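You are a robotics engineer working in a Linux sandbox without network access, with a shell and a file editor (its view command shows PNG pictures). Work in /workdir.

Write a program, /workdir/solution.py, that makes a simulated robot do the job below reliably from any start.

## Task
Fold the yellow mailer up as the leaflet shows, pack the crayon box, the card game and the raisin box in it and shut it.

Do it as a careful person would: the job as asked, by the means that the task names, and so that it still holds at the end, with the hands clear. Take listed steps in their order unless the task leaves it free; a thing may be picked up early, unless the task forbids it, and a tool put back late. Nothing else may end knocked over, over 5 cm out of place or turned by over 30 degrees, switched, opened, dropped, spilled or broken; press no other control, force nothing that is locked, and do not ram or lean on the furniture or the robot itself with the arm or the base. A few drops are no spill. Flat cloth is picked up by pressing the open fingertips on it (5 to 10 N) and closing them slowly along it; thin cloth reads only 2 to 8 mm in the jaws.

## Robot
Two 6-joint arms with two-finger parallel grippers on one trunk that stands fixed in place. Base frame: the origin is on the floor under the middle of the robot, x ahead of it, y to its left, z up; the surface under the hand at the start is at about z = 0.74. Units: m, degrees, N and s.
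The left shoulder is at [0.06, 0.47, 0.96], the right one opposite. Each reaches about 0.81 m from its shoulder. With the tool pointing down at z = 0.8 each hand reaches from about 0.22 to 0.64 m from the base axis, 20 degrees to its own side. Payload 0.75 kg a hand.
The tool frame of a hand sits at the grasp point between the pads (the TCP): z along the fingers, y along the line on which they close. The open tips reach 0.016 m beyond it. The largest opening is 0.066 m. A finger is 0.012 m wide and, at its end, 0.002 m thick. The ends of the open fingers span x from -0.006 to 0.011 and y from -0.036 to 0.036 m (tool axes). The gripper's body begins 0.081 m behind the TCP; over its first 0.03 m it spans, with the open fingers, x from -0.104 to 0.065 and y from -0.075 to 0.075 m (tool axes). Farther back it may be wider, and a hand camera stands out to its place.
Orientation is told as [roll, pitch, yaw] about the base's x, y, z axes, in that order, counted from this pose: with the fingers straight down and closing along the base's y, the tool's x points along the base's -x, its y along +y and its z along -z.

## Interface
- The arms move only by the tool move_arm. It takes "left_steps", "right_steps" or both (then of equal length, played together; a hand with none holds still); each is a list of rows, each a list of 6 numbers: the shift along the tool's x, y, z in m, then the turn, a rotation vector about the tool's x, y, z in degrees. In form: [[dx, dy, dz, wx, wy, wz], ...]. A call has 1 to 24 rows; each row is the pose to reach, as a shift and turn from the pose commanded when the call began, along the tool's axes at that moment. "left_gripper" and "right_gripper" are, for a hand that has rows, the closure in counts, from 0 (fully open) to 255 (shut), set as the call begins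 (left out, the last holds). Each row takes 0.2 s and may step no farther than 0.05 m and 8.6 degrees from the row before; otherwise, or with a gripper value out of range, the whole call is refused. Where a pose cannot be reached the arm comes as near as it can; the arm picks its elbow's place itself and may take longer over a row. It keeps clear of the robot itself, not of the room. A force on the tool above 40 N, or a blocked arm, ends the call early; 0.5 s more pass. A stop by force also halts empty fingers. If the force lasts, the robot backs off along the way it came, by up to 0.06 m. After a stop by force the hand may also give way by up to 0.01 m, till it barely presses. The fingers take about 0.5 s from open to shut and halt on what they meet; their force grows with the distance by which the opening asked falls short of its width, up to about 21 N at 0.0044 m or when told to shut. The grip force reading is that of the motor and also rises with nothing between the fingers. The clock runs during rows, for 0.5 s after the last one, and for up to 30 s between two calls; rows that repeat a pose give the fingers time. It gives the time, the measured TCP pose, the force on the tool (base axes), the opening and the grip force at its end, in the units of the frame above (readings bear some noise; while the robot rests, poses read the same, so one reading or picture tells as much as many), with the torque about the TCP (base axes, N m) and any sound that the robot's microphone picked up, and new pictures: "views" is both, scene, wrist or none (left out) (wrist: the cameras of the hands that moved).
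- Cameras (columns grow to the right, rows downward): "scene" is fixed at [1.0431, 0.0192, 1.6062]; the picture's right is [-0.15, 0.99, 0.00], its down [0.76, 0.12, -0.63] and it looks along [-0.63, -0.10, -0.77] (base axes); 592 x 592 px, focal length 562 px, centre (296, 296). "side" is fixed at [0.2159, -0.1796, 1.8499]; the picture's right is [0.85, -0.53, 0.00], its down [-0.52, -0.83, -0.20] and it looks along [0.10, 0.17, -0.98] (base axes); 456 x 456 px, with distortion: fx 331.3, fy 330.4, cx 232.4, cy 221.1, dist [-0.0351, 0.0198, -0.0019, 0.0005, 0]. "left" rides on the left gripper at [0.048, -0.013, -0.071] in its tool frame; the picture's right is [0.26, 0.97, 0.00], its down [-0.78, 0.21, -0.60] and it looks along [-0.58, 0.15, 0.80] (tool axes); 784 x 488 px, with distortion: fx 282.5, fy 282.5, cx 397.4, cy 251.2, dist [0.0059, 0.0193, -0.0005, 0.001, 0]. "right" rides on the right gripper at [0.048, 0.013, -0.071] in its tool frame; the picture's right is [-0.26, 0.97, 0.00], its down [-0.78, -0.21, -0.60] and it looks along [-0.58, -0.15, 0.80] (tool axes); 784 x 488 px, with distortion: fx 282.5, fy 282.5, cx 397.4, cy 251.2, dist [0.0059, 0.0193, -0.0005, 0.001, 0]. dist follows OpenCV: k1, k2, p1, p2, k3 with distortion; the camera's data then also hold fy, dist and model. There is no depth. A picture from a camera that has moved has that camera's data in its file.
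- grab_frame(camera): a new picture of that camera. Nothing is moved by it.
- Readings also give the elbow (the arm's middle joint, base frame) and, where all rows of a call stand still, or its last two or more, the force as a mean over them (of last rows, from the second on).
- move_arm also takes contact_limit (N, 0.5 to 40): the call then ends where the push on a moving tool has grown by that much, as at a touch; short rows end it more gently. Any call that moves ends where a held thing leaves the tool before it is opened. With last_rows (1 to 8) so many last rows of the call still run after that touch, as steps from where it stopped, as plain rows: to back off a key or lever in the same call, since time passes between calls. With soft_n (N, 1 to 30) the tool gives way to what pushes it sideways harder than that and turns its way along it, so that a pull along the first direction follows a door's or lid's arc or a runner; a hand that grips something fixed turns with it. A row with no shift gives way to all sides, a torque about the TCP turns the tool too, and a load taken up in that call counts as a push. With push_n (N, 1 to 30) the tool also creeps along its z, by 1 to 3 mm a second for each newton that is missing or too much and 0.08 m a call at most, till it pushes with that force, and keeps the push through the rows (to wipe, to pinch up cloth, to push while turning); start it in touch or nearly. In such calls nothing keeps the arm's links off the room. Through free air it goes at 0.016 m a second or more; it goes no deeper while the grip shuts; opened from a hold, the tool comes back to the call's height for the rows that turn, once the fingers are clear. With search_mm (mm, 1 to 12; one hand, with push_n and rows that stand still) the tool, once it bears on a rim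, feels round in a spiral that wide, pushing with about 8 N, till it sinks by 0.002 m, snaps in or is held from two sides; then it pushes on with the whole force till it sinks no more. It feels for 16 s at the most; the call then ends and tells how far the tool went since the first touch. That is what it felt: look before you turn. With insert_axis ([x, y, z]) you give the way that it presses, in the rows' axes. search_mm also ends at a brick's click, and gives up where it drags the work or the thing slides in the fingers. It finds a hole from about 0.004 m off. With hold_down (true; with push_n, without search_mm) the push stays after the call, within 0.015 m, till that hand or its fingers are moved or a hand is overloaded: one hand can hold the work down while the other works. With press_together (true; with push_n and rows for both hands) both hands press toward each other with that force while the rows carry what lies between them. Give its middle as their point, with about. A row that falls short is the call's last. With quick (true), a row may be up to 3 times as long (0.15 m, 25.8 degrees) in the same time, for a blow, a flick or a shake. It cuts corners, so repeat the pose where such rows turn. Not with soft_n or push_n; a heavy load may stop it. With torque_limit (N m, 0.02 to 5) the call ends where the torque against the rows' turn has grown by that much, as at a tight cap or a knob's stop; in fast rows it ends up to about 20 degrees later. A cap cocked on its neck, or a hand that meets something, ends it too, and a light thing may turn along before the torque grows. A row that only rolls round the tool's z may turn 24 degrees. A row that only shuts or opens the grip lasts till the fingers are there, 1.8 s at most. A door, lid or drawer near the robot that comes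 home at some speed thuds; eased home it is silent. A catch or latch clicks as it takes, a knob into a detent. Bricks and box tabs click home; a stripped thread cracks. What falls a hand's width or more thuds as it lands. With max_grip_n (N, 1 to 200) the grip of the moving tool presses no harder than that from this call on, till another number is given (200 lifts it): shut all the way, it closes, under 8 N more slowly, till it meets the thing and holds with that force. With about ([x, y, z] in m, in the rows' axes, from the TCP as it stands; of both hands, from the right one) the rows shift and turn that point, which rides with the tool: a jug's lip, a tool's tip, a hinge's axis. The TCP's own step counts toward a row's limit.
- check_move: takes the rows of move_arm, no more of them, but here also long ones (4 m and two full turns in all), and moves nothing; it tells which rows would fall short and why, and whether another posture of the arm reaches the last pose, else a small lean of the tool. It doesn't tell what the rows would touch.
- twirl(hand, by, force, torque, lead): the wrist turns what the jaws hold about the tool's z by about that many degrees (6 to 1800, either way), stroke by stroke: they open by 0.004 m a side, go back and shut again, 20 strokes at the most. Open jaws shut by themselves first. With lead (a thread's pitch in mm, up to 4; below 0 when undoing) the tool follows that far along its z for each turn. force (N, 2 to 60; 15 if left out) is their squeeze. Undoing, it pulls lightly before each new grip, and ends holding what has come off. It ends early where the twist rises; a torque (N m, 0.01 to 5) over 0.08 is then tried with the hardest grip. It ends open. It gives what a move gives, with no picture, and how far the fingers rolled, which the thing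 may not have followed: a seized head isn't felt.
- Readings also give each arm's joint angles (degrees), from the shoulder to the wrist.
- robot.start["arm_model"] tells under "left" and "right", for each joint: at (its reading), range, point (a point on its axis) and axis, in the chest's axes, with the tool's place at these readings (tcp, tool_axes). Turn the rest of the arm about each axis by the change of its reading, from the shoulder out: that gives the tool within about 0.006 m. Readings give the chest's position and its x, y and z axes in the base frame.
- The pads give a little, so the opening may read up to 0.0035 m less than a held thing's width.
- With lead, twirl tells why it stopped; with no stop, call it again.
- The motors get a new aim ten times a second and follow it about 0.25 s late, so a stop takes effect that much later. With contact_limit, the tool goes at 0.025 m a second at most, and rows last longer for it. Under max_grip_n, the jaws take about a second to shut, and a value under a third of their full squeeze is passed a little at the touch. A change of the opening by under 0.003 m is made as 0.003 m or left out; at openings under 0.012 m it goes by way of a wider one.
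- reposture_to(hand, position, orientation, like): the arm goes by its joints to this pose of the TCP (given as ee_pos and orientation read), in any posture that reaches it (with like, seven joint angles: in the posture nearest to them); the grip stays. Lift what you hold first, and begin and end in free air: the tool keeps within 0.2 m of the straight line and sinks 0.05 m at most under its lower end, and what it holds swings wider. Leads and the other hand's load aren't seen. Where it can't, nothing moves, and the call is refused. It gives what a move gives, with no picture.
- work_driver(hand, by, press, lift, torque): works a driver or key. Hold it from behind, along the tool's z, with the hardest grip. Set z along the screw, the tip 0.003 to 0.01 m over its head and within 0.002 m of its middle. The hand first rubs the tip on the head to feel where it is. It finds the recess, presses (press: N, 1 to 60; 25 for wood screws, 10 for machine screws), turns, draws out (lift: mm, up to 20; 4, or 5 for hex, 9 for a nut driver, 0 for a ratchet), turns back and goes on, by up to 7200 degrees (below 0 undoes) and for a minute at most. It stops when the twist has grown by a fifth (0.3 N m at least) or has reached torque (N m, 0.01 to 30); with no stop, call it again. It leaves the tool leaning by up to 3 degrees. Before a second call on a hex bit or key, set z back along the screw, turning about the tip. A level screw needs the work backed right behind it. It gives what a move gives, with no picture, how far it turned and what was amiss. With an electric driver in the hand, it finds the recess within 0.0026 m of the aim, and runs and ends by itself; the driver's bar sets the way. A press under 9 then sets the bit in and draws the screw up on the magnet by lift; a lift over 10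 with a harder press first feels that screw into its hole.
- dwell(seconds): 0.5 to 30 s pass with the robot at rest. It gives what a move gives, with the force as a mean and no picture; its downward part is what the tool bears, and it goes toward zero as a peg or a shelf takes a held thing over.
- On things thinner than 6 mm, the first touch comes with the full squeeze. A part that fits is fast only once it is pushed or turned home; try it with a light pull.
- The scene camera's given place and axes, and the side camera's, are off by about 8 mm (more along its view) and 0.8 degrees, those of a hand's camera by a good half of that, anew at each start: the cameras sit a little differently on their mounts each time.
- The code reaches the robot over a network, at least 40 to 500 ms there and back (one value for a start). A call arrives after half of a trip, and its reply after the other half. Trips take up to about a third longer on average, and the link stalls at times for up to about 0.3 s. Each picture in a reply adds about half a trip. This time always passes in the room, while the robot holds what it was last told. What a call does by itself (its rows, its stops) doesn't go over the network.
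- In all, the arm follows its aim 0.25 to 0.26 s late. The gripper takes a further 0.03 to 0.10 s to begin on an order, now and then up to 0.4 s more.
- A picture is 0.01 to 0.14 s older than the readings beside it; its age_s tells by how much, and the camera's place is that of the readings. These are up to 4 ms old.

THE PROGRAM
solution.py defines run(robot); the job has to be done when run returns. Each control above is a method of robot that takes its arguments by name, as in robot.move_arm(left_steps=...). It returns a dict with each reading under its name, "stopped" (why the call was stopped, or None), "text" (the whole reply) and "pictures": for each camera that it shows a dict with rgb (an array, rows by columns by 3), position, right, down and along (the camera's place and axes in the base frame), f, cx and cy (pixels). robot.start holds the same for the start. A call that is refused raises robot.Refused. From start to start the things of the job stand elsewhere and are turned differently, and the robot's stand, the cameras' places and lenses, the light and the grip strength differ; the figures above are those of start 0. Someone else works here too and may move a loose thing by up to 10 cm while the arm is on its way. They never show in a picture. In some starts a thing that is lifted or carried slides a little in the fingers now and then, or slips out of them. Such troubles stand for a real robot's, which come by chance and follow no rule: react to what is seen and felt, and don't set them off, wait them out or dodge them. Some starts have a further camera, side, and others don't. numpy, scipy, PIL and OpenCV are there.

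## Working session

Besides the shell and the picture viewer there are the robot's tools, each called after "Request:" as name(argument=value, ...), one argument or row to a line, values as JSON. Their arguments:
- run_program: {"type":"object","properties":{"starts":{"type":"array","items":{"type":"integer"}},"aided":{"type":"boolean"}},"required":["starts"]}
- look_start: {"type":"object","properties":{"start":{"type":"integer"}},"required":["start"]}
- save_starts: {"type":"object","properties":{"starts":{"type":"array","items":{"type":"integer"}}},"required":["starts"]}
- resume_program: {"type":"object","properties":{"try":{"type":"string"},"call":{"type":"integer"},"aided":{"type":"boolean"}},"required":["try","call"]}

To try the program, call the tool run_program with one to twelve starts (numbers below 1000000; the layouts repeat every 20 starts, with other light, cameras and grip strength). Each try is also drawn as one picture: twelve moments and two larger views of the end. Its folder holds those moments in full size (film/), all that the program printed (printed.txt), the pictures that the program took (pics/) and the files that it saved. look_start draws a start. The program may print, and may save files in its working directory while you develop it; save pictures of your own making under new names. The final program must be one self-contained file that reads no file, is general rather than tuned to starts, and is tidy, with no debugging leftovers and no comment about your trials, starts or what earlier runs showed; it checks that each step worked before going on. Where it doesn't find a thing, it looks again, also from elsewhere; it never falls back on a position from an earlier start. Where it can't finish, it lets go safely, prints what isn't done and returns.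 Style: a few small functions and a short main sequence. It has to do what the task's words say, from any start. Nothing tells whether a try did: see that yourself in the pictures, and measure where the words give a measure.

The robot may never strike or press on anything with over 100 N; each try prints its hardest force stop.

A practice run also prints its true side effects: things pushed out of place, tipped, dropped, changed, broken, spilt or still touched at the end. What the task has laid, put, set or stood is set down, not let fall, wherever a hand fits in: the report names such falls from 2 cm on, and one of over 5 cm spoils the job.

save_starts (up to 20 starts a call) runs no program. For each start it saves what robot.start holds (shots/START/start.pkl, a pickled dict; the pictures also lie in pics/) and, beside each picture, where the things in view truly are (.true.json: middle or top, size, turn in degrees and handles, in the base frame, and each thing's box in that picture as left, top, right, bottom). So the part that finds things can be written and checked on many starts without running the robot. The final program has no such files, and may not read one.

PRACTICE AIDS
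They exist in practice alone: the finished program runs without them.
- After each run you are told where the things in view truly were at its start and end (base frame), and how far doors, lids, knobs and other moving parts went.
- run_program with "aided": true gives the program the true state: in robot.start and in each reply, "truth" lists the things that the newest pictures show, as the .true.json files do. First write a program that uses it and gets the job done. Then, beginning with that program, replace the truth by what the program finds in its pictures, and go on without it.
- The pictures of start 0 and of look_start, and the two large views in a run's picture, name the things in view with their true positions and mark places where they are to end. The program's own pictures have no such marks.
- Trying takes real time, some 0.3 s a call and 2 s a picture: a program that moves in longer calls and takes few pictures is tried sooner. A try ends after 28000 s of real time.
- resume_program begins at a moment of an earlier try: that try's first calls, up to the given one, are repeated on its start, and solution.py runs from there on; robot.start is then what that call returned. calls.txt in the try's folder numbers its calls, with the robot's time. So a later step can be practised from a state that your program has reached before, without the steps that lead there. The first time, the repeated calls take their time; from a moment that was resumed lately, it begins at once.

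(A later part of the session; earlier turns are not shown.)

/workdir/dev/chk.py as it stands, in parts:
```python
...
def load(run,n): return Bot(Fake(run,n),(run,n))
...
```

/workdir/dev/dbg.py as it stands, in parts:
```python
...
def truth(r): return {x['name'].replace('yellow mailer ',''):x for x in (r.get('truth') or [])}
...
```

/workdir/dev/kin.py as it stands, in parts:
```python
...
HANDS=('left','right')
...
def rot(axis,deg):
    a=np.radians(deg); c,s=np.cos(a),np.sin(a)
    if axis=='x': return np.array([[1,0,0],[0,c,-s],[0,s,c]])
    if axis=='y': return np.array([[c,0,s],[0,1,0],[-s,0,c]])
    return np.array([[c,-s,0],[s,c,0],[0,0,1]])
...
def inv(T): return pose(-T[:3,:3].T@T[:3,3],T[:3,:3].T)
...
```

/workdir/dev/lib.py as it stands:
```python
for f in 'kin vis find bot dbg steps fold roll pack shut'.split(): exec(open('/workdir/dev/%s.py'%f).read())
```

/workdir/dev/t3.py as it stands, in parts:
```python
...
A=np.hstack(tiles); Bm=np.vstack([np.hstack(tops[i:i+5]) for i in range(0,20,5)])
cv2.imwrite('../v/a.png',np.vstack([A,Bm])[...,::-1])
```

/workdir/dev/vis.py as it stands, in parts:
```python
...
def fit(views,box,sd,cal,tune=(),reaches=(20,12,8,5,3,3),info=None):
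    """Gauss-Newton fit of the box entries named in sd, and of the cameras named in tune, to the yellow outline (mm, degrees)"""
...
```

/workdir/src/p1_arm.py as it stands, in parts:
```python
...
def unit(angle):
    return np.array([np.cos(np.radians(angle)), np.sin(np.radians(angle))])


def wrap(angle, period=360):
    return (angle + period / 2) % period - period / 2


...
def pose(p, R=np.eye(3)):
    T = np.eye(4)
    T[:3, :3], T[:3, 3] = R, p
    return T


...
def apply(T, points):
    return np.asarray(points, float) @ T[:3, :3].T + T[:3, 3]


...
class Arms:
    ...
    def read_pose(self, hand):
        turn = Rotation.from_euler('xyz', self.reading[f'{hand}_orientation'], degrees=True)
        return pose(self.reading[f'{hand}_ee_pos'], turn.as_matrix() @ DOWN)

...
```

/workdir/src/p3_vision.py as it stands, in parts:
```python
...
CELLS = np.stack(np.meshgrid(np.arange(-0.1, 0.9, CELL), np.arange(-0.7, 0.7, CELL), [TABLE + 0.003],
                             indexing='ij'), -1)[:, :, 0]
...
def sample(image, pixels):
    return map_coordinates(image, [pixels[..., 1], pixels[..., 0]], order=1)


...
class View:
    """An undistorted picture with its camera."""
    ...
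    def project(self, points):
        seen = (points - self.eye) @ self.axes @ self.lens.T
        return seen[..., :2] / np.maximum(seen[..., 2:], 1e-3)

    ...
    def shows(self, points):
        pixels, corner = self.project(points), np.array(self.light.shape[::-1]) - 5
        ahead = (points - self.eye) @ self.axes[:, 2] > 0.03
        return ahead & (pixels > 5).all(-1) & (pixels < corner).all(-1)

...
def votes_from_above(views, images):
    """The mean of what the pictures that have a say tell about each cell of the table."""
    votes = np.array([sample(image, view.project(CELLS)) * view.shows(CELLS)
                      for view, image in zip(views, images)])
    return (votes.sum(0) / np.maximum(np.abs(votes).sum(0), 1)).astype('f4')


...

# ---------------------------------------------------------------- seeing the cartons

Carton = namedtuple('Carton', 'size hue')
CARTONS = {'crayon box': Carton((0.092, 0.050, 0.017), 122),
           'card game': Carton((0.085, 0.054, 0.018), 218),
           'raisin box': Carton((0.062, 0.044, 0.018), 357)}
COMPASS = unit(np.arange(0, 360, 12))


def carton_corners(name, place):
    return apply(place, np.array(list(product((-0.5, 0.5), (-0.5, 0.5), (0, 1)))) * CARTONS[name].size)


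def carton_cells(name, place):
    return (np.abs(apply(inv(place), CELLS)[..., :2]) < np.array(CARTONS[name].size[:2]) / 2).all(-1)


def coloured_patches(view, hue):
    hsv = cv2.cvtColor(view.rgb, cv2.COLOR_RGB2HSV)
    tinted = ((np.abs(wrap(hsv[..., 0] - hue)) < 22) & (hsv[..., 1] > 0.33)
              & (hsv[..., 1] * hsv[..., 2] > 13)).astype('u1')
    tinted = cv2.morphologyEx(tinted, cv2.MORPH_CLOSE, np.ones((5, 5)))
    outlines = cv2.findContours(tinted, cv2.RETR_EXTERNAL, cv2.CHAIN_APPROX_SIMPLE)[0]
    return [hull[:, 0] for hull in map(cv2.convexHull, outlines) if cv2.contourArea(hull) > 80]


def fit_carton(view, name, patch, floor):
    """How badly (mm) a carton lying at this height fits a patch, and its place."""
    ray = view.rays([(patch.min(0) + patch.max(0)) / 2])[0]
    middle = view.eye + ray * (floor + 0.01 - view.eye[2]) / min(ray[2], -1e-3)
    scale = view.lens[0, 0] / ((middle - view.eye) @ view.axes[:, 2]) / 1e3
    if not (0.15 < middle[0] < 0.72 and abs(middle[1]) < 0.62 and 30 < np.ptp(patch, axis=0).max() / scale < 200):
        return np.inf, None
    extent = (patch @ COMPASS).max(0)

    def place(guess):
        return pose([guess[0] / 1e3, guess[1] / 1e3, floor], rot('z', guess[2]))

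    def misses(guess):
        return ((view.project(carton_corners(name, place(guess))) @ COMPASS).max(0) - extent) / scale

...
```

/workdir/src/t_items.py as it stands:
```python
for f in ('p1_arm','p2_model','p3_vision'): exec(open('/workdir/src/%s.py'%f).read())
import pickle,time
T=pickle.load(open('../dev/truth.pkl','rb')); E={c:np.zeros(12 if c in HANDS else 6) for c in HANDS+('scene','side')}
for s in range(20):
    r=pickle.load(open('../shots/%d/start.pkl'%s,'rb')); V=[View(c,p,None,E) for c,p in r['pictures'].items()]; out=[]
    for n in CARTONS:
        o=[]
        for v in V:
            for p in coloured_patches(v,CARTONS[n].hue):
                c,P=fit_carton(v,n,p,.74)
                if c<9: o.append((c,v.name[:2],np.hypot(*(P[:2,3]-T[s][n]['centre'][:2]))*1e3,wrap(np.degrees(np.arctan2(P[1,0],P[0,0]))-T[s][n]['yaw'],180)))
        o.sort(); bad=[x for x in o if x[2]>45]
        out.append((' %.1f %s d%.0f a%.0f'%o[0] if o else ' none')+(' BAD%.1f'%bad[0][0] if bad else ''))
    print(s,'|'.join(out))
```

```bash
cd /workdir; cat dev/mont; ls shots/0 shots/0/pics; dev/mont 4 0.6 shots/0/pics/*scene.png shots/5/pics/*scene.png shots/12/pics/*scene.png shots/16/pics/*scene.png shots/17/pics/*scene.png shots/13/pics/*scene.png shots/18/pics/*scene.png shots/3/pics/*scene.png; cd src; python t_items.py
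```

```text
#!/usr/bin/env python3
# mont cols scale files...
import sys
from PIL import Image, ImageDraw
c=int(sys.argv[1]); k=float(sys.argv[2]); fs=sys.argv[3:]
ims=[Image.open(f).convert('RGB') for f in fs]; ims=[i.resize((int(i.width*k),int(i.height*k)),Image.LANCZOS) for i in ims]
w=max(i.width for i in ims); h=max(i.height for i in ims)
W=Image.new('RGB',(w*c,h*((len(ims)+c-1)//c)))
for n,(i,f) in enumerate(zip(ims,fs)):
    ImageDraw.Draw(i).text((3,3),f.split('/')[-1],fill=(255,0,0)); W.paste(i,((n%c)*w,(n//c)*h))
W.save('/workdir/v/a.png')
shots/0:
pics
start.pkl

shots/0/pics:
000_left.json
000_left.png
000_left.true.json
000_right.json
000_right.png
000_right.true.json
000_scene.json
000_scene.png
000_scene.true.json
000_side.json
000_side.png
000_side.true.json
0  3.6 le d17 a-1| none| 2.1 ri d18 a-0
1  none| none| 1.9 ri d15 a4
2  4.5 sc d29 a-1| none| 2.0 ri d28 a-3 BAD6.4
3  3.9 sc d9 a0| 1.8 ri d7 a1| 1.9 ri d11 a2
4  1.7 le d10 a-1| 8.2 sc d32 a0| 5.4 ri d18 a1
5  none| none| 2.5 ri d11 a-3 BAD7.0
6  none| 7.2 ri d11 a-3| 1.8 sc d11 a1
7  8.0 sc d6 a-3| 2.5 ri d16 a-0| 4.3 le d23 a-10
8  none| 1.8 le d19 a2| 2.6 sc d3 a-1
9  6.5 le d33 a-6| 2.5 ri d7 a-3| 1.8 ri d12 a-1
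10  2.7 sc d13 a0| 2.6 ri d17 a-5| 3.3 ri d33 a-4
11  none| 2.1 sc d4 a0| 2.2 sc d5 a-1
12  none| 2.5 le d30 a-5| 2.3 sc d19 a-0
13  7.3 le d11 a-4| 5.9 ri d38 a1| 2.2 le d15 a-3
14  none| none| 2.0 ri d16 a-1
15  8.2 le d20 a-9| 2.3 sc d10 a1| 1.9 sc d9 a-0
16  2.6 le d7 a1| none| 3.3 ri d21 a0
17  8.6 le d11 a9| 3.4 ri d21 a-4| 2.8 ri d19 a-6
18  none| none| 2.2 ri d8 a1
19  none| 6.8 ri d15 a3| 1.9 ri d12 a0
```

View /workdir/v/a.png

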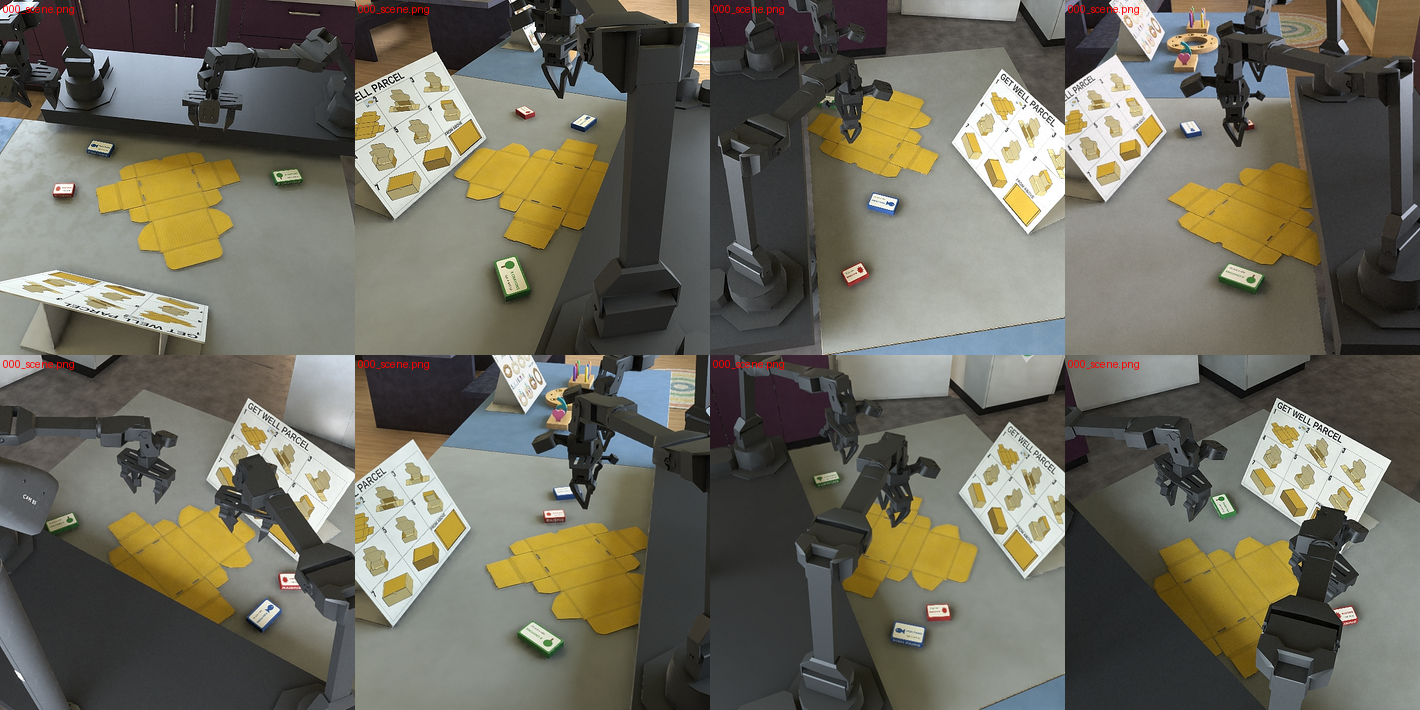

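```bash
cd /workdir/src; cat > t_mask.py <<'E'
for f in ('p1_arm','p2_model','p3_vision'): exec(open('/workdir/src/%s.py'%f).read())
import pickle,time
T=pickle.load(open('../dev/truth.pkl','rb')); E={c:np.zeros(12 if c in HANDS else 6) for c in HANDS+('scene','side')}
tiles=[]
for s in range(0,20):
    r=pickle.load(open('../shots/%d/start.pkl'%s,'rb')); V=[View(c,p,None,E) for c,p in r['pictures'].items()]
    for n in list(CARTONS)[:2]:
        for v in V:
            c=np.array(T[s][n]['centre'])
            if v.name=='side' or not v.shows(c): continue
            p=v.project(c); k=v.lens[0,0]/((c-v.eye)@v.axes[:,2])*.085
            M=np.array([[50/k,0,50-50/k*p[0]],[0,50/k,50-50/k*p[1]]])
            im=cv2.warpAffine(v.rgb,M,(100,100)).astype('u1')
            for h in coloured_patches(v,CARTONS[n].hue): cv2.polylines(im,[(h@M[:,:2].T+M[:,2]).astype('i4')],True,(255,0,255))
            cv2.putText(im,'%d%s'%(s,v.name[:2]),(0,10),0,.35,(255,255,0)); tiles.append(im)
tiles=tiles[:84]; tiles+=[tiles[0]*0]*(-len(tiles)%14)
cv2.imwrite('../v/a.png',np.vstack([np.hstack(tiles[i:i+14]) for i in range(0,len(tiles),14)])[...,::-1])
E
python t_mask.py
```

```text
(no output)
```

View /workdir/v/a.png

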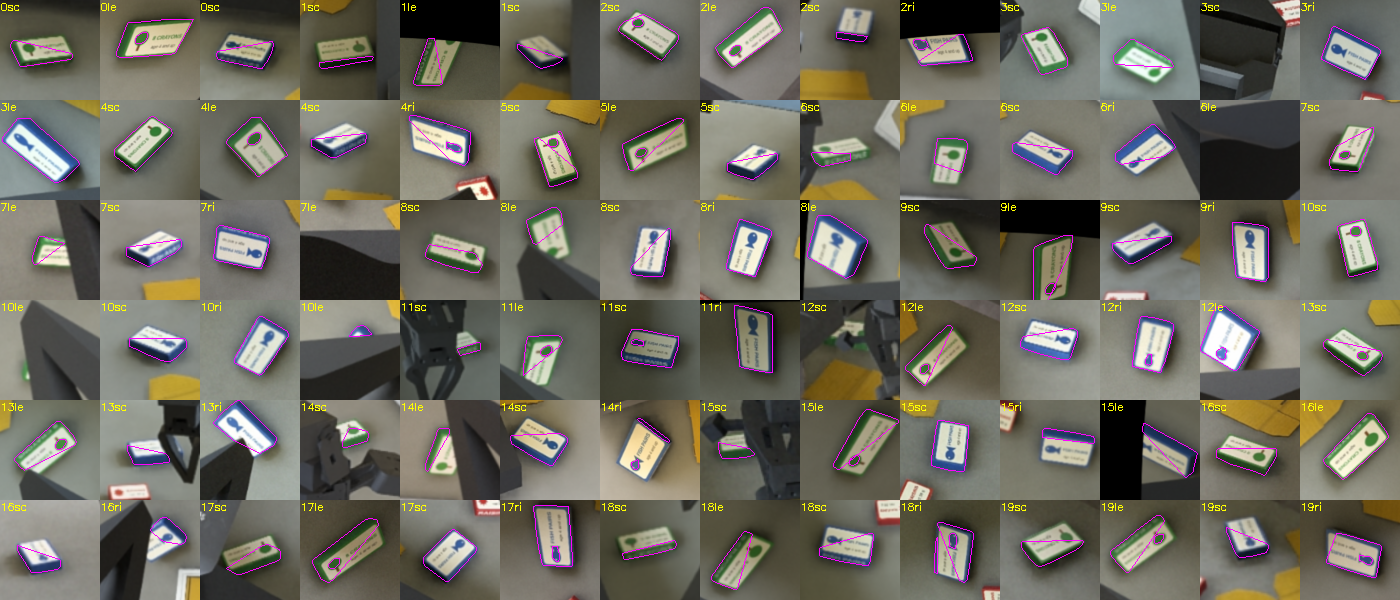

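```bash
cd /workdir/src; python - <<'E'
s=open('p3_vision.py').read()
i=s.index('# ---------------------------------------------------------------- seeing the cartons')
s=s[:i]+'''# ---------------------------------------------------------------- seeing the cartons

Carton = namedtuple('Carton', 'size hue channels')
CARTONS = {'crayon box': Carton((0.092, 0.050, 0.017), 122, (1, 0)),
           'card game': Carton((0.085, 0.054, 0.018), 218, (2, 0)),
           'raisin box': Carton((0.062, 0.044, 0.018), 357, (0, 1))}
RIM = 0.0025


def carton_cells(name, place):
    half = np.array(CARTONS[name].size[:2]) / 2
    return (np.abs(apply(inv(place), CELLS)[..., :2]) < half).all(-1)


def coloured_spots(view, hue, height):
    """The points at this height where the picture shows a small patch of this hue."""
    hsv = cv2.cvtColor(view.rgb, cv2.COLOR_RGB2HSV)
    tinted = ((np.abs(wrap(hsv[..., 0] - hue)) < 22) & (hsv[..., 1] > 0.33)
              & (hsv[..., 1] * hsv[..., 2] > 13)).astype('u1')
    tinted, spots = cv2.morphologyEx(tinted, cv2.MORPH_CLOSE, np.ones((5, 5))), []
    outlines = cv2.findContours(tinted, cv2.RETR_EXTERNAL, cv2.CHAIN_APPROX_NONE)[0]
    for outline in sorted(outlines, key=len, reverse=True)[:12]:
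        rays = view.rays(outline[:, 0])
        points = view.eye + rays * (height - view.eye[2]) / np.minimum(rays[:, 2:], -1e-3)
        spot = (points.min(0) + points.max(0)) / 2
        if (0.15 < spot[0] < 0.75 and abs(spot[1]) < 0.65 and 0.02 < np.ptp(points, 0).max() < 0.16
                and all(np.linalg.norm(spot - other) > 0.03 for other in spots)):
            spots.append(spot)
    return spots


def fit_label(view, name, spot):
    """How well the edge of a carton's label shows near a point of its top, and its place."""
    size, _, channels = CARTONS[name]
    pixels = view.project(spot + np.moveaxis(np.mgrid[-190:191, -190:191, :1], 0, -1)[:, :, 0] / 2e3)
    strong, weak = (np.log(sample(view.rgb[..., channel], pixels) + 10) for channel in channels)
    slope = np.stack(np.gradient(cv2.GaussianBlur(strong - 1.3 * weak, (0, 0), 1.5)), -1) @ [1, 1j]
    slope /= np.abs(slope) + 0.005
    a, b = (np.array(size[:2]) / 2 - RIM) * 2e3
    along = np.linspace(-0.85, 0.85, 10)
    edge = np.outer([1, -1], np.r_[a + 1j * b * along, a * along + 1j * b]).ravel()
    normals, best = np.repeat([1, 1j, -1, -1j], 10), (0, 0j, 0)
    for reach, step, turns in ((72, 4, range(0, 180, 3)), (5, 1, np.arange(-3, 3.1, 0.5))):
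        middles = best[1] + np.mgrid[-reach:reach + 1:step, -reach:reach + 1:step].T.reshape(-1, 2) @ [1, 1j]
        for yaw in best[2] + np.array(turns):
            turn = complex(*unit(yaw))
            at = middles[:, None] + edge * turn + 190.5 * (1 + 1j)
            scores = (slope[at.real.astype(int), at.imag.astype(int)] / (normals * turn)).real.mean(1)
            best = max(best, (scores.max(), middles[scores.argmax()], yaw), key=lambda fit: fit[0])
    score, middle, yaw = best
    return score, pose(spot + [middle.real / 2e3, middle.imag / 2e3, -size[2]], rot('z', yaw))


def find_carton(views, name, floor):
    """The place of a carton (the middle of its underside, x along its length), or None."""
    size, hue, _ = CARTONS[name]
    spots = [(view, spot) for view in views for spot in coloured_spots(view, hue, floor + size[2])]
    for view, spot in sorted(spots, key=lambda pair: np.linalg.norm(pair[0].eye - pair[1])):
        score, place = fit_label(view, name, spot)
        if score > 0.6:
            return place
    return None


'''
open('p3_vision.py','w').write(s)
E
cat > t_items.py <<'E'
for f in ('p1_arm','p2_model','p3_vision'): exec(open('/workdir/src/%s.py'%f).read())
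import pickle,time
T=pickle.load(open('../dev/truth.pkl','rb')); E={c:np.zeros(12 if c in HANDS else 6) for c in HANDS+('scene','side')}
t0=time.time(); k=0; tiles=[]
for s in range(20):
    r=pickle.load(open('../shots/%d/start.pkl'%s,'rb')); V=[View(c,p,None,E) for c,p in r['pictures'].items()]; out=[]
    for n in CARTONS:
        o=[]
        for v in V:
            for p in coloured_spots(v,CARTONS[n].hue,.758):
                c,P=fit_label(v,n,p); k+=1
                o.append((c,v.name[:2],np.hypot(*(P[:2,3]-T[s][n]['centre'][:2]))*1e3,wrap(np.degrees(np.arctan2(P[1,0],P[0,0]))-T[s][n]['yaw'],180)))
                if .33<c<.66:
                    q=v.project(P[:3,3]); kk=v.lens[0,0]/((P[:3,3]-v.eye)@v.axes[:,2])*.085; M=np.array([[50/kk,0,50-50/kk*q[0]],[0,50/kk,50-50/kk*q[1]]])
                    im=cv2.warpAffine(v.rgb,M,(100,100)).astype('u1'); h=v.project(apply(P,np.array([[-.5,-.5,1],[.5,-.5,1],[.5,.5,1],[-.5,.5,1]])*CARTONS[n].size))
                    cv2.polylines(im,[(h@M[:,:2].T+M[:,2]).astype('i4')],True,(255,0,255)); cv2.putText(im,'%d%s %.2f'%(s,v.name[:2],c),(0,10),0,.35,(255,255,0)); tiles.append((c,im))
        o.sort(reverse=True); bad=[x for x in o if x[2]>55]
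        out.append((' %.2f %s d%.0f a%.0f'%o[0] if o else ' none')+(' BAD%.2f'%bad[0][0] if bad else ''))
    print(s,'|'.join(out))
print(k,(time.time()-t0)/k,len(tiles))
tiles=[t for c,t in sorted(tiles,key=lambda x:x[0])][:84]; tiles+=[tiles[0]*0]*(-len(tiles)%14)
cv2.imwrite('../v/a.png',np.vstack([np.hstack(tiles[i:i+14]) for i in range(0,len(tiles),14)])[...,::-1])
E
python t_items.py
```

```text
0  0.89 sc d16 a-0| 0.91 sc d6 a0| 0.94 ri d17 a-0
1  0.89 sc d13 a0| 0.78 sc d19 a-0| 0.95 ri d15 a5
2  0.93 sc d30 a-0| 0.90 si d9 a-1 BAD0.41| 0.91 ri d27 a-3 BAD0.70
3  0.91 sc d9 a0| 0.96 le d15 a-3| 0.92 ri d10 a1
4  0.94 sc d18 a0| 0.94 ri d17 a2| 0.81 sc d39 a1
5  0.93 le d8 a3| 0.88 si d6 a-1 BAD0.41| 0.92 ri d10 a-2
6  0.84 si d11 a1| 0.93 ri d9 a1| 0.94 ri d11 a-0 BAD0.32
7  0.91 sc d4 a-1| 0.92 ri d15 a-1 BAD0.37| 0.85 sc d9 a0
8  0.89 sc d10 a0| 0.94 ri d4 a0 BAD0.15| 0.93 sc d4 a-2
9  0.94 le d35 a-2| 0.95 ri d5 a-2 BAD0.33| 0.93 ri d11 a-1
10  0.93 sc d13 a0 BAD0.23| 0.94 ri d16 a-4 BAD0.31| 0.90 ri d34 a-6
11  0.79 le d25 a-2| 0.95 sc d4 a1 BAD0.38| 0.94 ri d4 a-6 BAD0.34
12  0.83 le d26 a-3| 0.93 sc d23 a-0| 0.95 sc d19 a-0
13  0.91 sc d7 a-1| 0.85 si d6 a0 BAD0.32| 0.93 le d13 a0
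14  0.65 le d7 a-1| 0.94 sc d27 a-0| 0.93 sc d26 a0 BAD0.31
15  0.93 le d20 a0| 0.94 sc d10 a1| 0.95 sc d8 a0
16  0.93 le d7 a0| 0.81 sc d29 a0 BAD0.32| 0.88 ri d22 a0
17  0.90 le d7 a1| 0.93 sc d12 a0 BAD0.32| 0.92 ri d20 a-4 BAD0.39
18  0.91 le d23 a-3| 0.93 sc d10 a0 BAD0.34| 0.94 ri d8 a1
19  0.90 sc d13 a-0| 0.95 ri d9 a-0 BAD0.29| 0.93 le d37 a-0
222 0.12187211577956741 39
```

View /workdir/v/a.png

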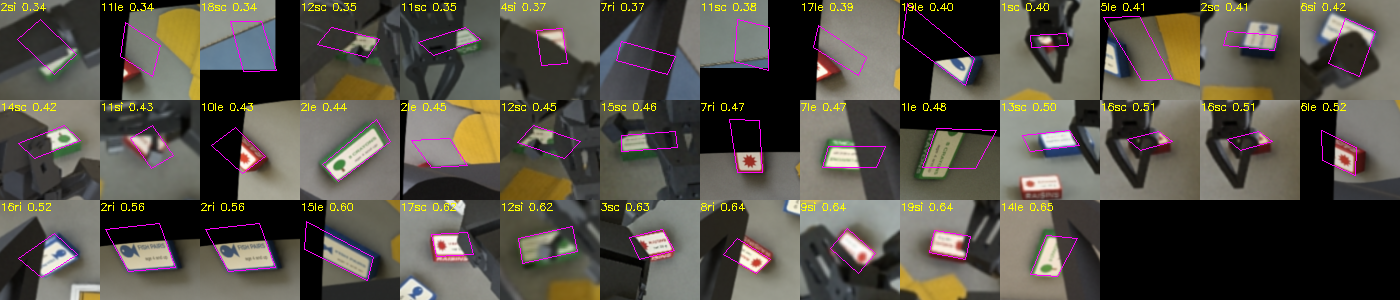

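```bash
cd /workdir; grep -h TEXT runs/06[4-9]*/printed.txt; ls runs/069_start16 runs/069_start16/pics | head -20; cd dev; python - <<'E'
exec(open('/workdir/dev/lib.py').read())
T=pickle.load(open('truth.pkl','rb')); print(list(T[0])); print(T[0]['yellow mailer'],T[0]['crayon box'])
import glob
for f in sorted(glob.glob('../runs/*/log.pkl')):
    try: L=pickle.load(open(f,'rb'))
    except Exception as e: continue
    for x in L:
        if isinstance(x,dict) and 'r' in x and x['r'].get('stopped'): print(f[8:19],x['n'],x['r']['stopped'][:110])
L=pickle.load(open('../runs/069_start16/log.pkl','rb'))
last=None
for x in L:
    r=x['r']
    if last is not None and np.allclose(last,x['cmd']['left']): continue
    last=x['cmd']['left']
    print(x['n'],r['time_s'],(x['cmd']['left'][:3,3]*1e3).round(1),((read_pose(r,'left')-x['cmd']['left'])[:3,3]*1e3).round(1),r['left_width'],r['left_finger_force'],r['stopped'])
E
```

```text
TEXT 552 stopped in row 5 (left hand): the held thing left the tool; the commanded pose is now the measured one []
TEXT 563 stopped in row 4 (left hand): the held thing left the tool; the commanded pose is now the measured one []
TEXT 546 stopped in row 5 (left hand): the held thing left the tool; the commanded pose is now the measured one []
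runs/069_start16:
calls.txt
film
film.png
log.pkl
pics
printed.txt
solution.py

runs/069_start16/pics:
580_scene.json
580_scene.png
584_side.json
584_side.png
585_scene.json
585_scene.png
587_side.json
587_side.png
588_scene.json
588_scene.png
['yellow mailer', 'crayon box', 'yellow mailer inside', 'card game', 'raisin box', 'yellow mailer left outer wall', 'yellow mailer left back ear', 'yellow mailer left wall top', 'yellow mailer left inner wall', 'yellow mailer left front ear', 'yellow mailer back wall', 'yellow mailer left lid wing', 'yellow mailer front wall', 'yellow mailer lid', 'yellow mailer right back ear', 'yellow mailer right outer wall']
{'name': 'yellow mailer', 'centre': [0.373, -0.103, 0.741], 'size': [0.196, 0.113, 0.003], 'yaw': -65.0, 'tilt': 0, 'foot_top_z': [0.74, 0.743], 'box': [119, -11, 379, 158]} {'name': 'crayon box', 'centre': [0.285, 0.28, 0.748], 'size': [0.092, 0.05, 0.017], 'yaw': 108.0, 'tilt': 0, 'foot_top_z': [0.74, 0.757], 'box': [602, 37, 756, 117]}
004_start5/ 15 stopped in row 1 (left hand): the force on the tool passed its limit at 50 N (the readings are from after the 
004_start5/ 16 stopped in row 4 (left hand): the force on the tool passed its limit at 48 N (the readings are from after the 
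004_start5/ 17 stopped in row 3 (left hand): the force on the tool passed its limit at 45 N (the readings are from after the 
004_start5/ 18 stopped in row 3 (left hand): the force on the tool passed its limit at 40 N (the readings are from after the 
004_start5/ 19 stopped in row 3 (left hand): the force on the tool passed its limit at 63 N (the readings are from after the 
004_start5/ 20 stopped in row 2 (left hand): the force on the tool passed its limit at 49 N (the readings are from after the 
004_start5/ 21 stopped in row 2 (left hand): the force on the tool passed its limit at 45 N (the readings are from after the 
004_start5/ 22 stopped in row 2 (left hand): the force on the tool passed its limit at 40 N (the readings are from after the 
004_start5/ 36 stopped in row 1 (right hand): the force on the tool passed its limit at 46 N (the readings are from after the
004_start5/ 37 stopped in row 6 (right hand): the force on the tool passed its limit at 41 N (the readings are from after the
004_start5/ 38 stopped in row 3 (right hand): the force on the tool passed its limit at 50 N (the readings are from after the
004_start5/ 39 stopped in row 2 (right hand): the force on the tool passed its limit at 53 N (the readings are from after the
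004_start5/ 40 stopped in row 2 (right hand): the force on the tool passed its limit at 49 N (the readings are from after the
004_start5/ 41 stopped in row 2 (right hand): the force on the tool passed its limit at 47 N (the readings are from after the
004_start5/ 42 stopped in row 2 (right hand): the force on the tool passed its limit at 50 N (the readings are from after the
004_start5/ 43 stopped in row 1 (right hand): the force on the tool passed its limit at 60 N (the readings are from after the
004_start5/ 44 stopped in row 1 (right hand): the force on the tool passed its limit at 42 N (the readings are from after the
017_start16 55 stopped in row 5 (left hand): the force on the tool passed its limit at 40 N (the readings are from after the 
019_start16 65 stopped in row 4 (right hand): the force on the tool passed its limit at 40 N (the readings are from after the
019_start16 151 stopped in row 3 (left hand): the force on the tool passed its limit at 40 N (the readings are from after the 
019_start16 154 stopped in row 3 (left hand): the force on the tool passed its limit at 50 N (the readings are from after the 
019_start16 157 stopped in row 3 (left hand): the force on the tool passed its limit at 51 N (the readings are from after the 
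023_start16 101 stopped in row 1 (left hand): the force on the tool passed its limit at 40 N (the readings are from after the 
033_start16 110 stopped in row 9 (right hand): the force on the tool passed its limit at 41 N (the readings are from after the
039_start16 166 stopped in row 5 (right hand): the force on the tool passed its limit at 40 N (the readings are from after the
042_start16 244 stopped in row 4 (right hand): the force on the tool passed its limit at 42 N (the readings are from after the
046_start16 261 stopped in row 6 (right hand): the force on the tool passed its limit at 40 N (the readings are from after the
051_start16 299 stopped in row 7 (right hand): the force on the tool passed its limit at 40 N (the readings are from after the
056_start16 295 stopped in row 2 (right hand): the force on the tool passed its limit at 48 N (the readings are from after the
067_start16 552 stopped in row 5 (left hand): the held thing left the tool; the commanded pose is now the measured one
068_start16 552 stopped in row 5 (left hand): the held thing left the tool; the commanded pose is now the measured one
068_start16 563 stopped in row 4 (left hand): the held thing left the tool; the commanded pose is now the measured one
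069_start16 546 stopped in row 5 (left hand): the held thing left the tool; the commanded pose is now the measured one
528 961.3 [417.  182.6 872.8] [-1.5 -0.4 -9. ] 0.0 25.5 None
529 967.2 [ 452.1  167.3 1005.2] [ -1.2   0.7 -18.5] 0.0604 0.2 None
530 969.0 [449.1  15.7 977.9] [-1.9  0.3 -6.9] 0.0604 0.0 None
531 971.2 [418.5  19.8 934.6] [-0.8 -2.6  0.2] 0.0604 0.0 None
534 973.1 [414.2  22.6 911. ] [-3.1 -5.6  3.9] 0.0607 0.4 None
537 975.1 [416.1  22.9 892.2] [-4.1 -6.1  6.5] 0.0611 2.1 None
540 976.6 [408.3  20.7 894. ] [-3.3 -4.6 -0.7] 0.0465 0.9 None
543 979.2 [387.9  19.6 880.1] [-2.9 -4.9  2.8] 0.0465 4.2 None
546 981.7 [365.7  13.5 866.6] [0. 0. 0.] 0.0465 2.4 stopped in row 5 (left hand): the held thing left the tool; the commanded pose is now the measured one
547 982.5 [368.3  18.5 861.8] [-2.1 -5.2  4.9] 0.0462 1.7 None
550 984.2 [363.2  16.7 847.5] [ 1.2 -5.6 10.2] 0.0459 1.0 None
553 985.9 [365.1  15.6 837.6] [ 0.8 -6.  10.7] 0.0459 0.6 None
556 988.0 [367.4  12.  840.4] [ 4.8 -2.6 10.9] 0.0459 0.8 None
559 989.7 [368.9  17.6 827.1] [-0.3 -5.2  8.2] 0.0459 0.4 None
562 991.6 [369.3  22.5 809.7] [ 1.5 -9.3 16.3] 0.0455 0.1 None
565 993.1 [367.7  30.9 798.1] [  2.7 -17.3  27.4] 0.0455 0.0 None
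568 995.3 [373.3  11.8 926.9] [ -1.6   2.1 -13.8] 0.0455 0.1 None
572 1009.7 [361.  201.8 966.6] [ 0.9 -1.9 -2.5] 0.0455 0.0 None
```

```bash
cd /workdir/runs; ls 053_start16; for r in 032 036 052 053 054 060 061 062 063 065; do echo "== $r"; awk '/^def (run|overfold|over_fold|front_on)/{p=1} p' ${r}_start16/solution.py | tail -22 | cut -c1-230; done 2>&1 | head -130
```

```text
calls.txt
film.png
log.pkl
printed.txt
solution.py
== 032
def run(robot):
    b=Bot(robot,('011_start16',40))
    try:
        b.grab('side'); use_truth(b)
        for h in HANDS:
            hold(b,other(h),72,0,10,0,100); b.grab('side'); use_truth(b)
            fold_back_ear(b,h); let_go(b,other(h)); peek(b,'ear')
        hold(b,'left',60,8,0,20,-110); raise_back(b,'right',.1); let_go(b,'left',.1); peek(b,'back')
        hold(b,'left',40,22,20,0,100); fold_front(b,'right'); rep(b,'front'); use_truth(b)
        for h in HANDS[::-1]:
            fold_front_ear(b,h); let_go(b,other(h),.12); peek(b,'front ear')
            if h=='right': hold(b,'right',45,15,20,0,100)
    finally: b.save()
== 036
def run(robot):
    b=Bot(robot,('032_start16',99))
    try:
        hold(b,'left',140,-30,12,0,160); raise_back(b,'right'); let_go(b,'left',.1); peek(b,'back')
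        push_out(b,.4); peek(b,'out')
        hold(b,'left',35,20,22,0,100); b.grab('side'); use_truth(b); fold_front(b,'right'); rep(b,'front'); use_truth(b)
        for h in HANDS[::-1]:
            fold_front_ear(b,h); let_go(b,other(h),.12); peek(b,'front ear')
            if h=='right': hold(b,'right',45,15,20,0,100); b.grab('side'); use_truth(b)
    finally: b.save()
== 052
def run(robot):
    b=Bot(robot,('040_start16',171)); h='right'; out=(0,-1)
    try:
        at=finger_at(b,h,(60,-56.5),out,30,20); tip=lambda a:at(*(48*cs(a)+1.5*cs(a-90)+[0,1.5]),15)
        for top,F in ((141,3),(145,4),(150,6),(155,8),(160,10)):
            work(b,h,[tip(top)],F*np.r_[0,cs(top)[1],cs(top)[0]],step=.002,hold=1); print(b.r[h+'_contact_force']); rep(b,'top%d'%top,('side','scene',h))
        work(b,h,[tip(a) for a in np.arange(top,55,-12)],step=.005,hold=1); rep(b,'rest')
    finally: b.save()
== 053
def run(robot):
    b=Bot(robot,('052_start16',191)); h,k='right','left'; out=(0,-1)
    try:
        at=finger_at(b,h,(60,-56.5),out,30,20); tip=lambda a:at(*(48*cs(a)+1.5*cs(a-90)+[0,1.5]),15)
        b.call('dwell',seconds=30)
        work(b,h,[tip(a) for a in np.arange(160,65,-12)],step=.005,hold=1); let_go(b,h,.06); rep(b,'rest',('side','scene')); use_truth(b)
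        fold_front_ear(b,h,90); rep(b,'ear',('side','scene')); use_truth(b)
        pry(b,h,(166.7,0),(1,0),66); rep(b,'rest',('side','scene')); use_truth(b)
    finally: b.save()
== 054
def run(robot):
    b=Bot(robot,('053_start16',196)); h,k='right','left'
    try:
        use_truth(b); fold_front_ear(b,h); rep(b,'ear',('side','scene')); use_truth(b)
        pry(b,h,(166.7,0),(1,0),66,top=78); rep(b,'rest',('side','scene')); use_truth(b)
        let_go(b,h,.12); let_go(b,k,.12); hold(b,h,35,20,22,0,100); fold_front_ear(b,k); rep(b,'ear',('side','scene')); use_truth(b)
        pry(b,k,(166.7,0),(1,0),66,top=78); rep(b,'rest'); let_go(b,h,.12); let_go(b,k,.05); peek(b,'free')
    finally: b.save()
== 060
def run(robot):
    b=Bot(robot,('058_start16',310)); h,k='right','left'
    try:
        at=wall_pose(b,h)
        b.move({h:b.goal(h)},grip={h:0},hold=4,max_grip_n=4)
        T=b.at(k)
        for dz in (4,7):
            r=b.move({k:raised(T,dz/1e3)},step=.002,hold=2,push={k:(0,0,-1)}); print(snd(r),b.where(k)); rep(b,'eased',('side','scene',k))
        for n,z in ((4,13),(2,9)):
            r=b.move({h:at(90,z,0,9)},grip={h:0},max_grip_n=n,step=.001,hold=2,push={h:(0,0,-n-2)}); print(snd(r),b.where(h,4.5),b.r[h+'_width'],b.r[h+'_finger_force']); rep(b,' down',('side','scene'))
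        rep(b,'',('scene',k,h))
        b.move({},grip={h:.03},hold=3); rep(b,'open',('side','scene',h))
    finally: b.save()
== 061
def run(robot):
    b=Bot(robot,('060_start16',325)); h,k='right','left'
    try:
        use_truth(b); press_top(b,h)
        b.move({k:b.at(k)},grip={k:.02},hold=2); b.move({k:b.at(k)@pose([0,0,-.07])}); rep(b,'free',('side','scene')); use_truth(b)
        fly(b,{k:wall_pose(b,k)(250,120)}); hold(b,h,55,0,0,20,100); rep(b,'held',('side','scene')); use_truth(b)
        raise_side(b,k,PRESS); use_truth(b); roll_side(b,k,PRESS); drop_tabs(b,k); use_truth(b); press_top(b,k)
        let_go(b,h,.12); peek(b,'done')
    finally: b.save()
== 062
def run(robot):
    b=Bot(robot,('061_start16',352)); h,k='right','left'
    try:
        use_truth(b); iron_top(b,k,PRESS); use_truth(b); wrap_side(b,k,PRESS); drop_tabs(b,k); leave_wall(b,k)
        let_go(b,h,.12); peek(b,'done')
    finally: b.save()
== 063
def run(robot):
    b=Bot(robot,('062_start16',388))
    try:
        for name,h,u,z in (('crayon box','left',-34,3),('card game','right',32,3),('raisin box','right',28,21)):
            take(b,h,name,true_item(b,name)); put(b,h,name,u,z); fly(b,{h:side_pose(h,*HIGH)})
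        peek(b,'packed')
    finally: b.save()
== 065
def run(robot):
    b=Bot(robot,('063_start16',451)); h,k='right','left'
    try:
        crease_tuck(b,h); use_truth(b); steady(b,k); rep(b,'held'); use_truth(b); crease_wing(b,h); use_truth(b)
        unsteady(b,k); rep(b,'free'); use_truth(b); steady(b,h); crease_wing(b,k); use_truth(b); unsteady(b,h); rep(b,'end',('side','scene')); use_truth(b)
    finally: b.save()
```

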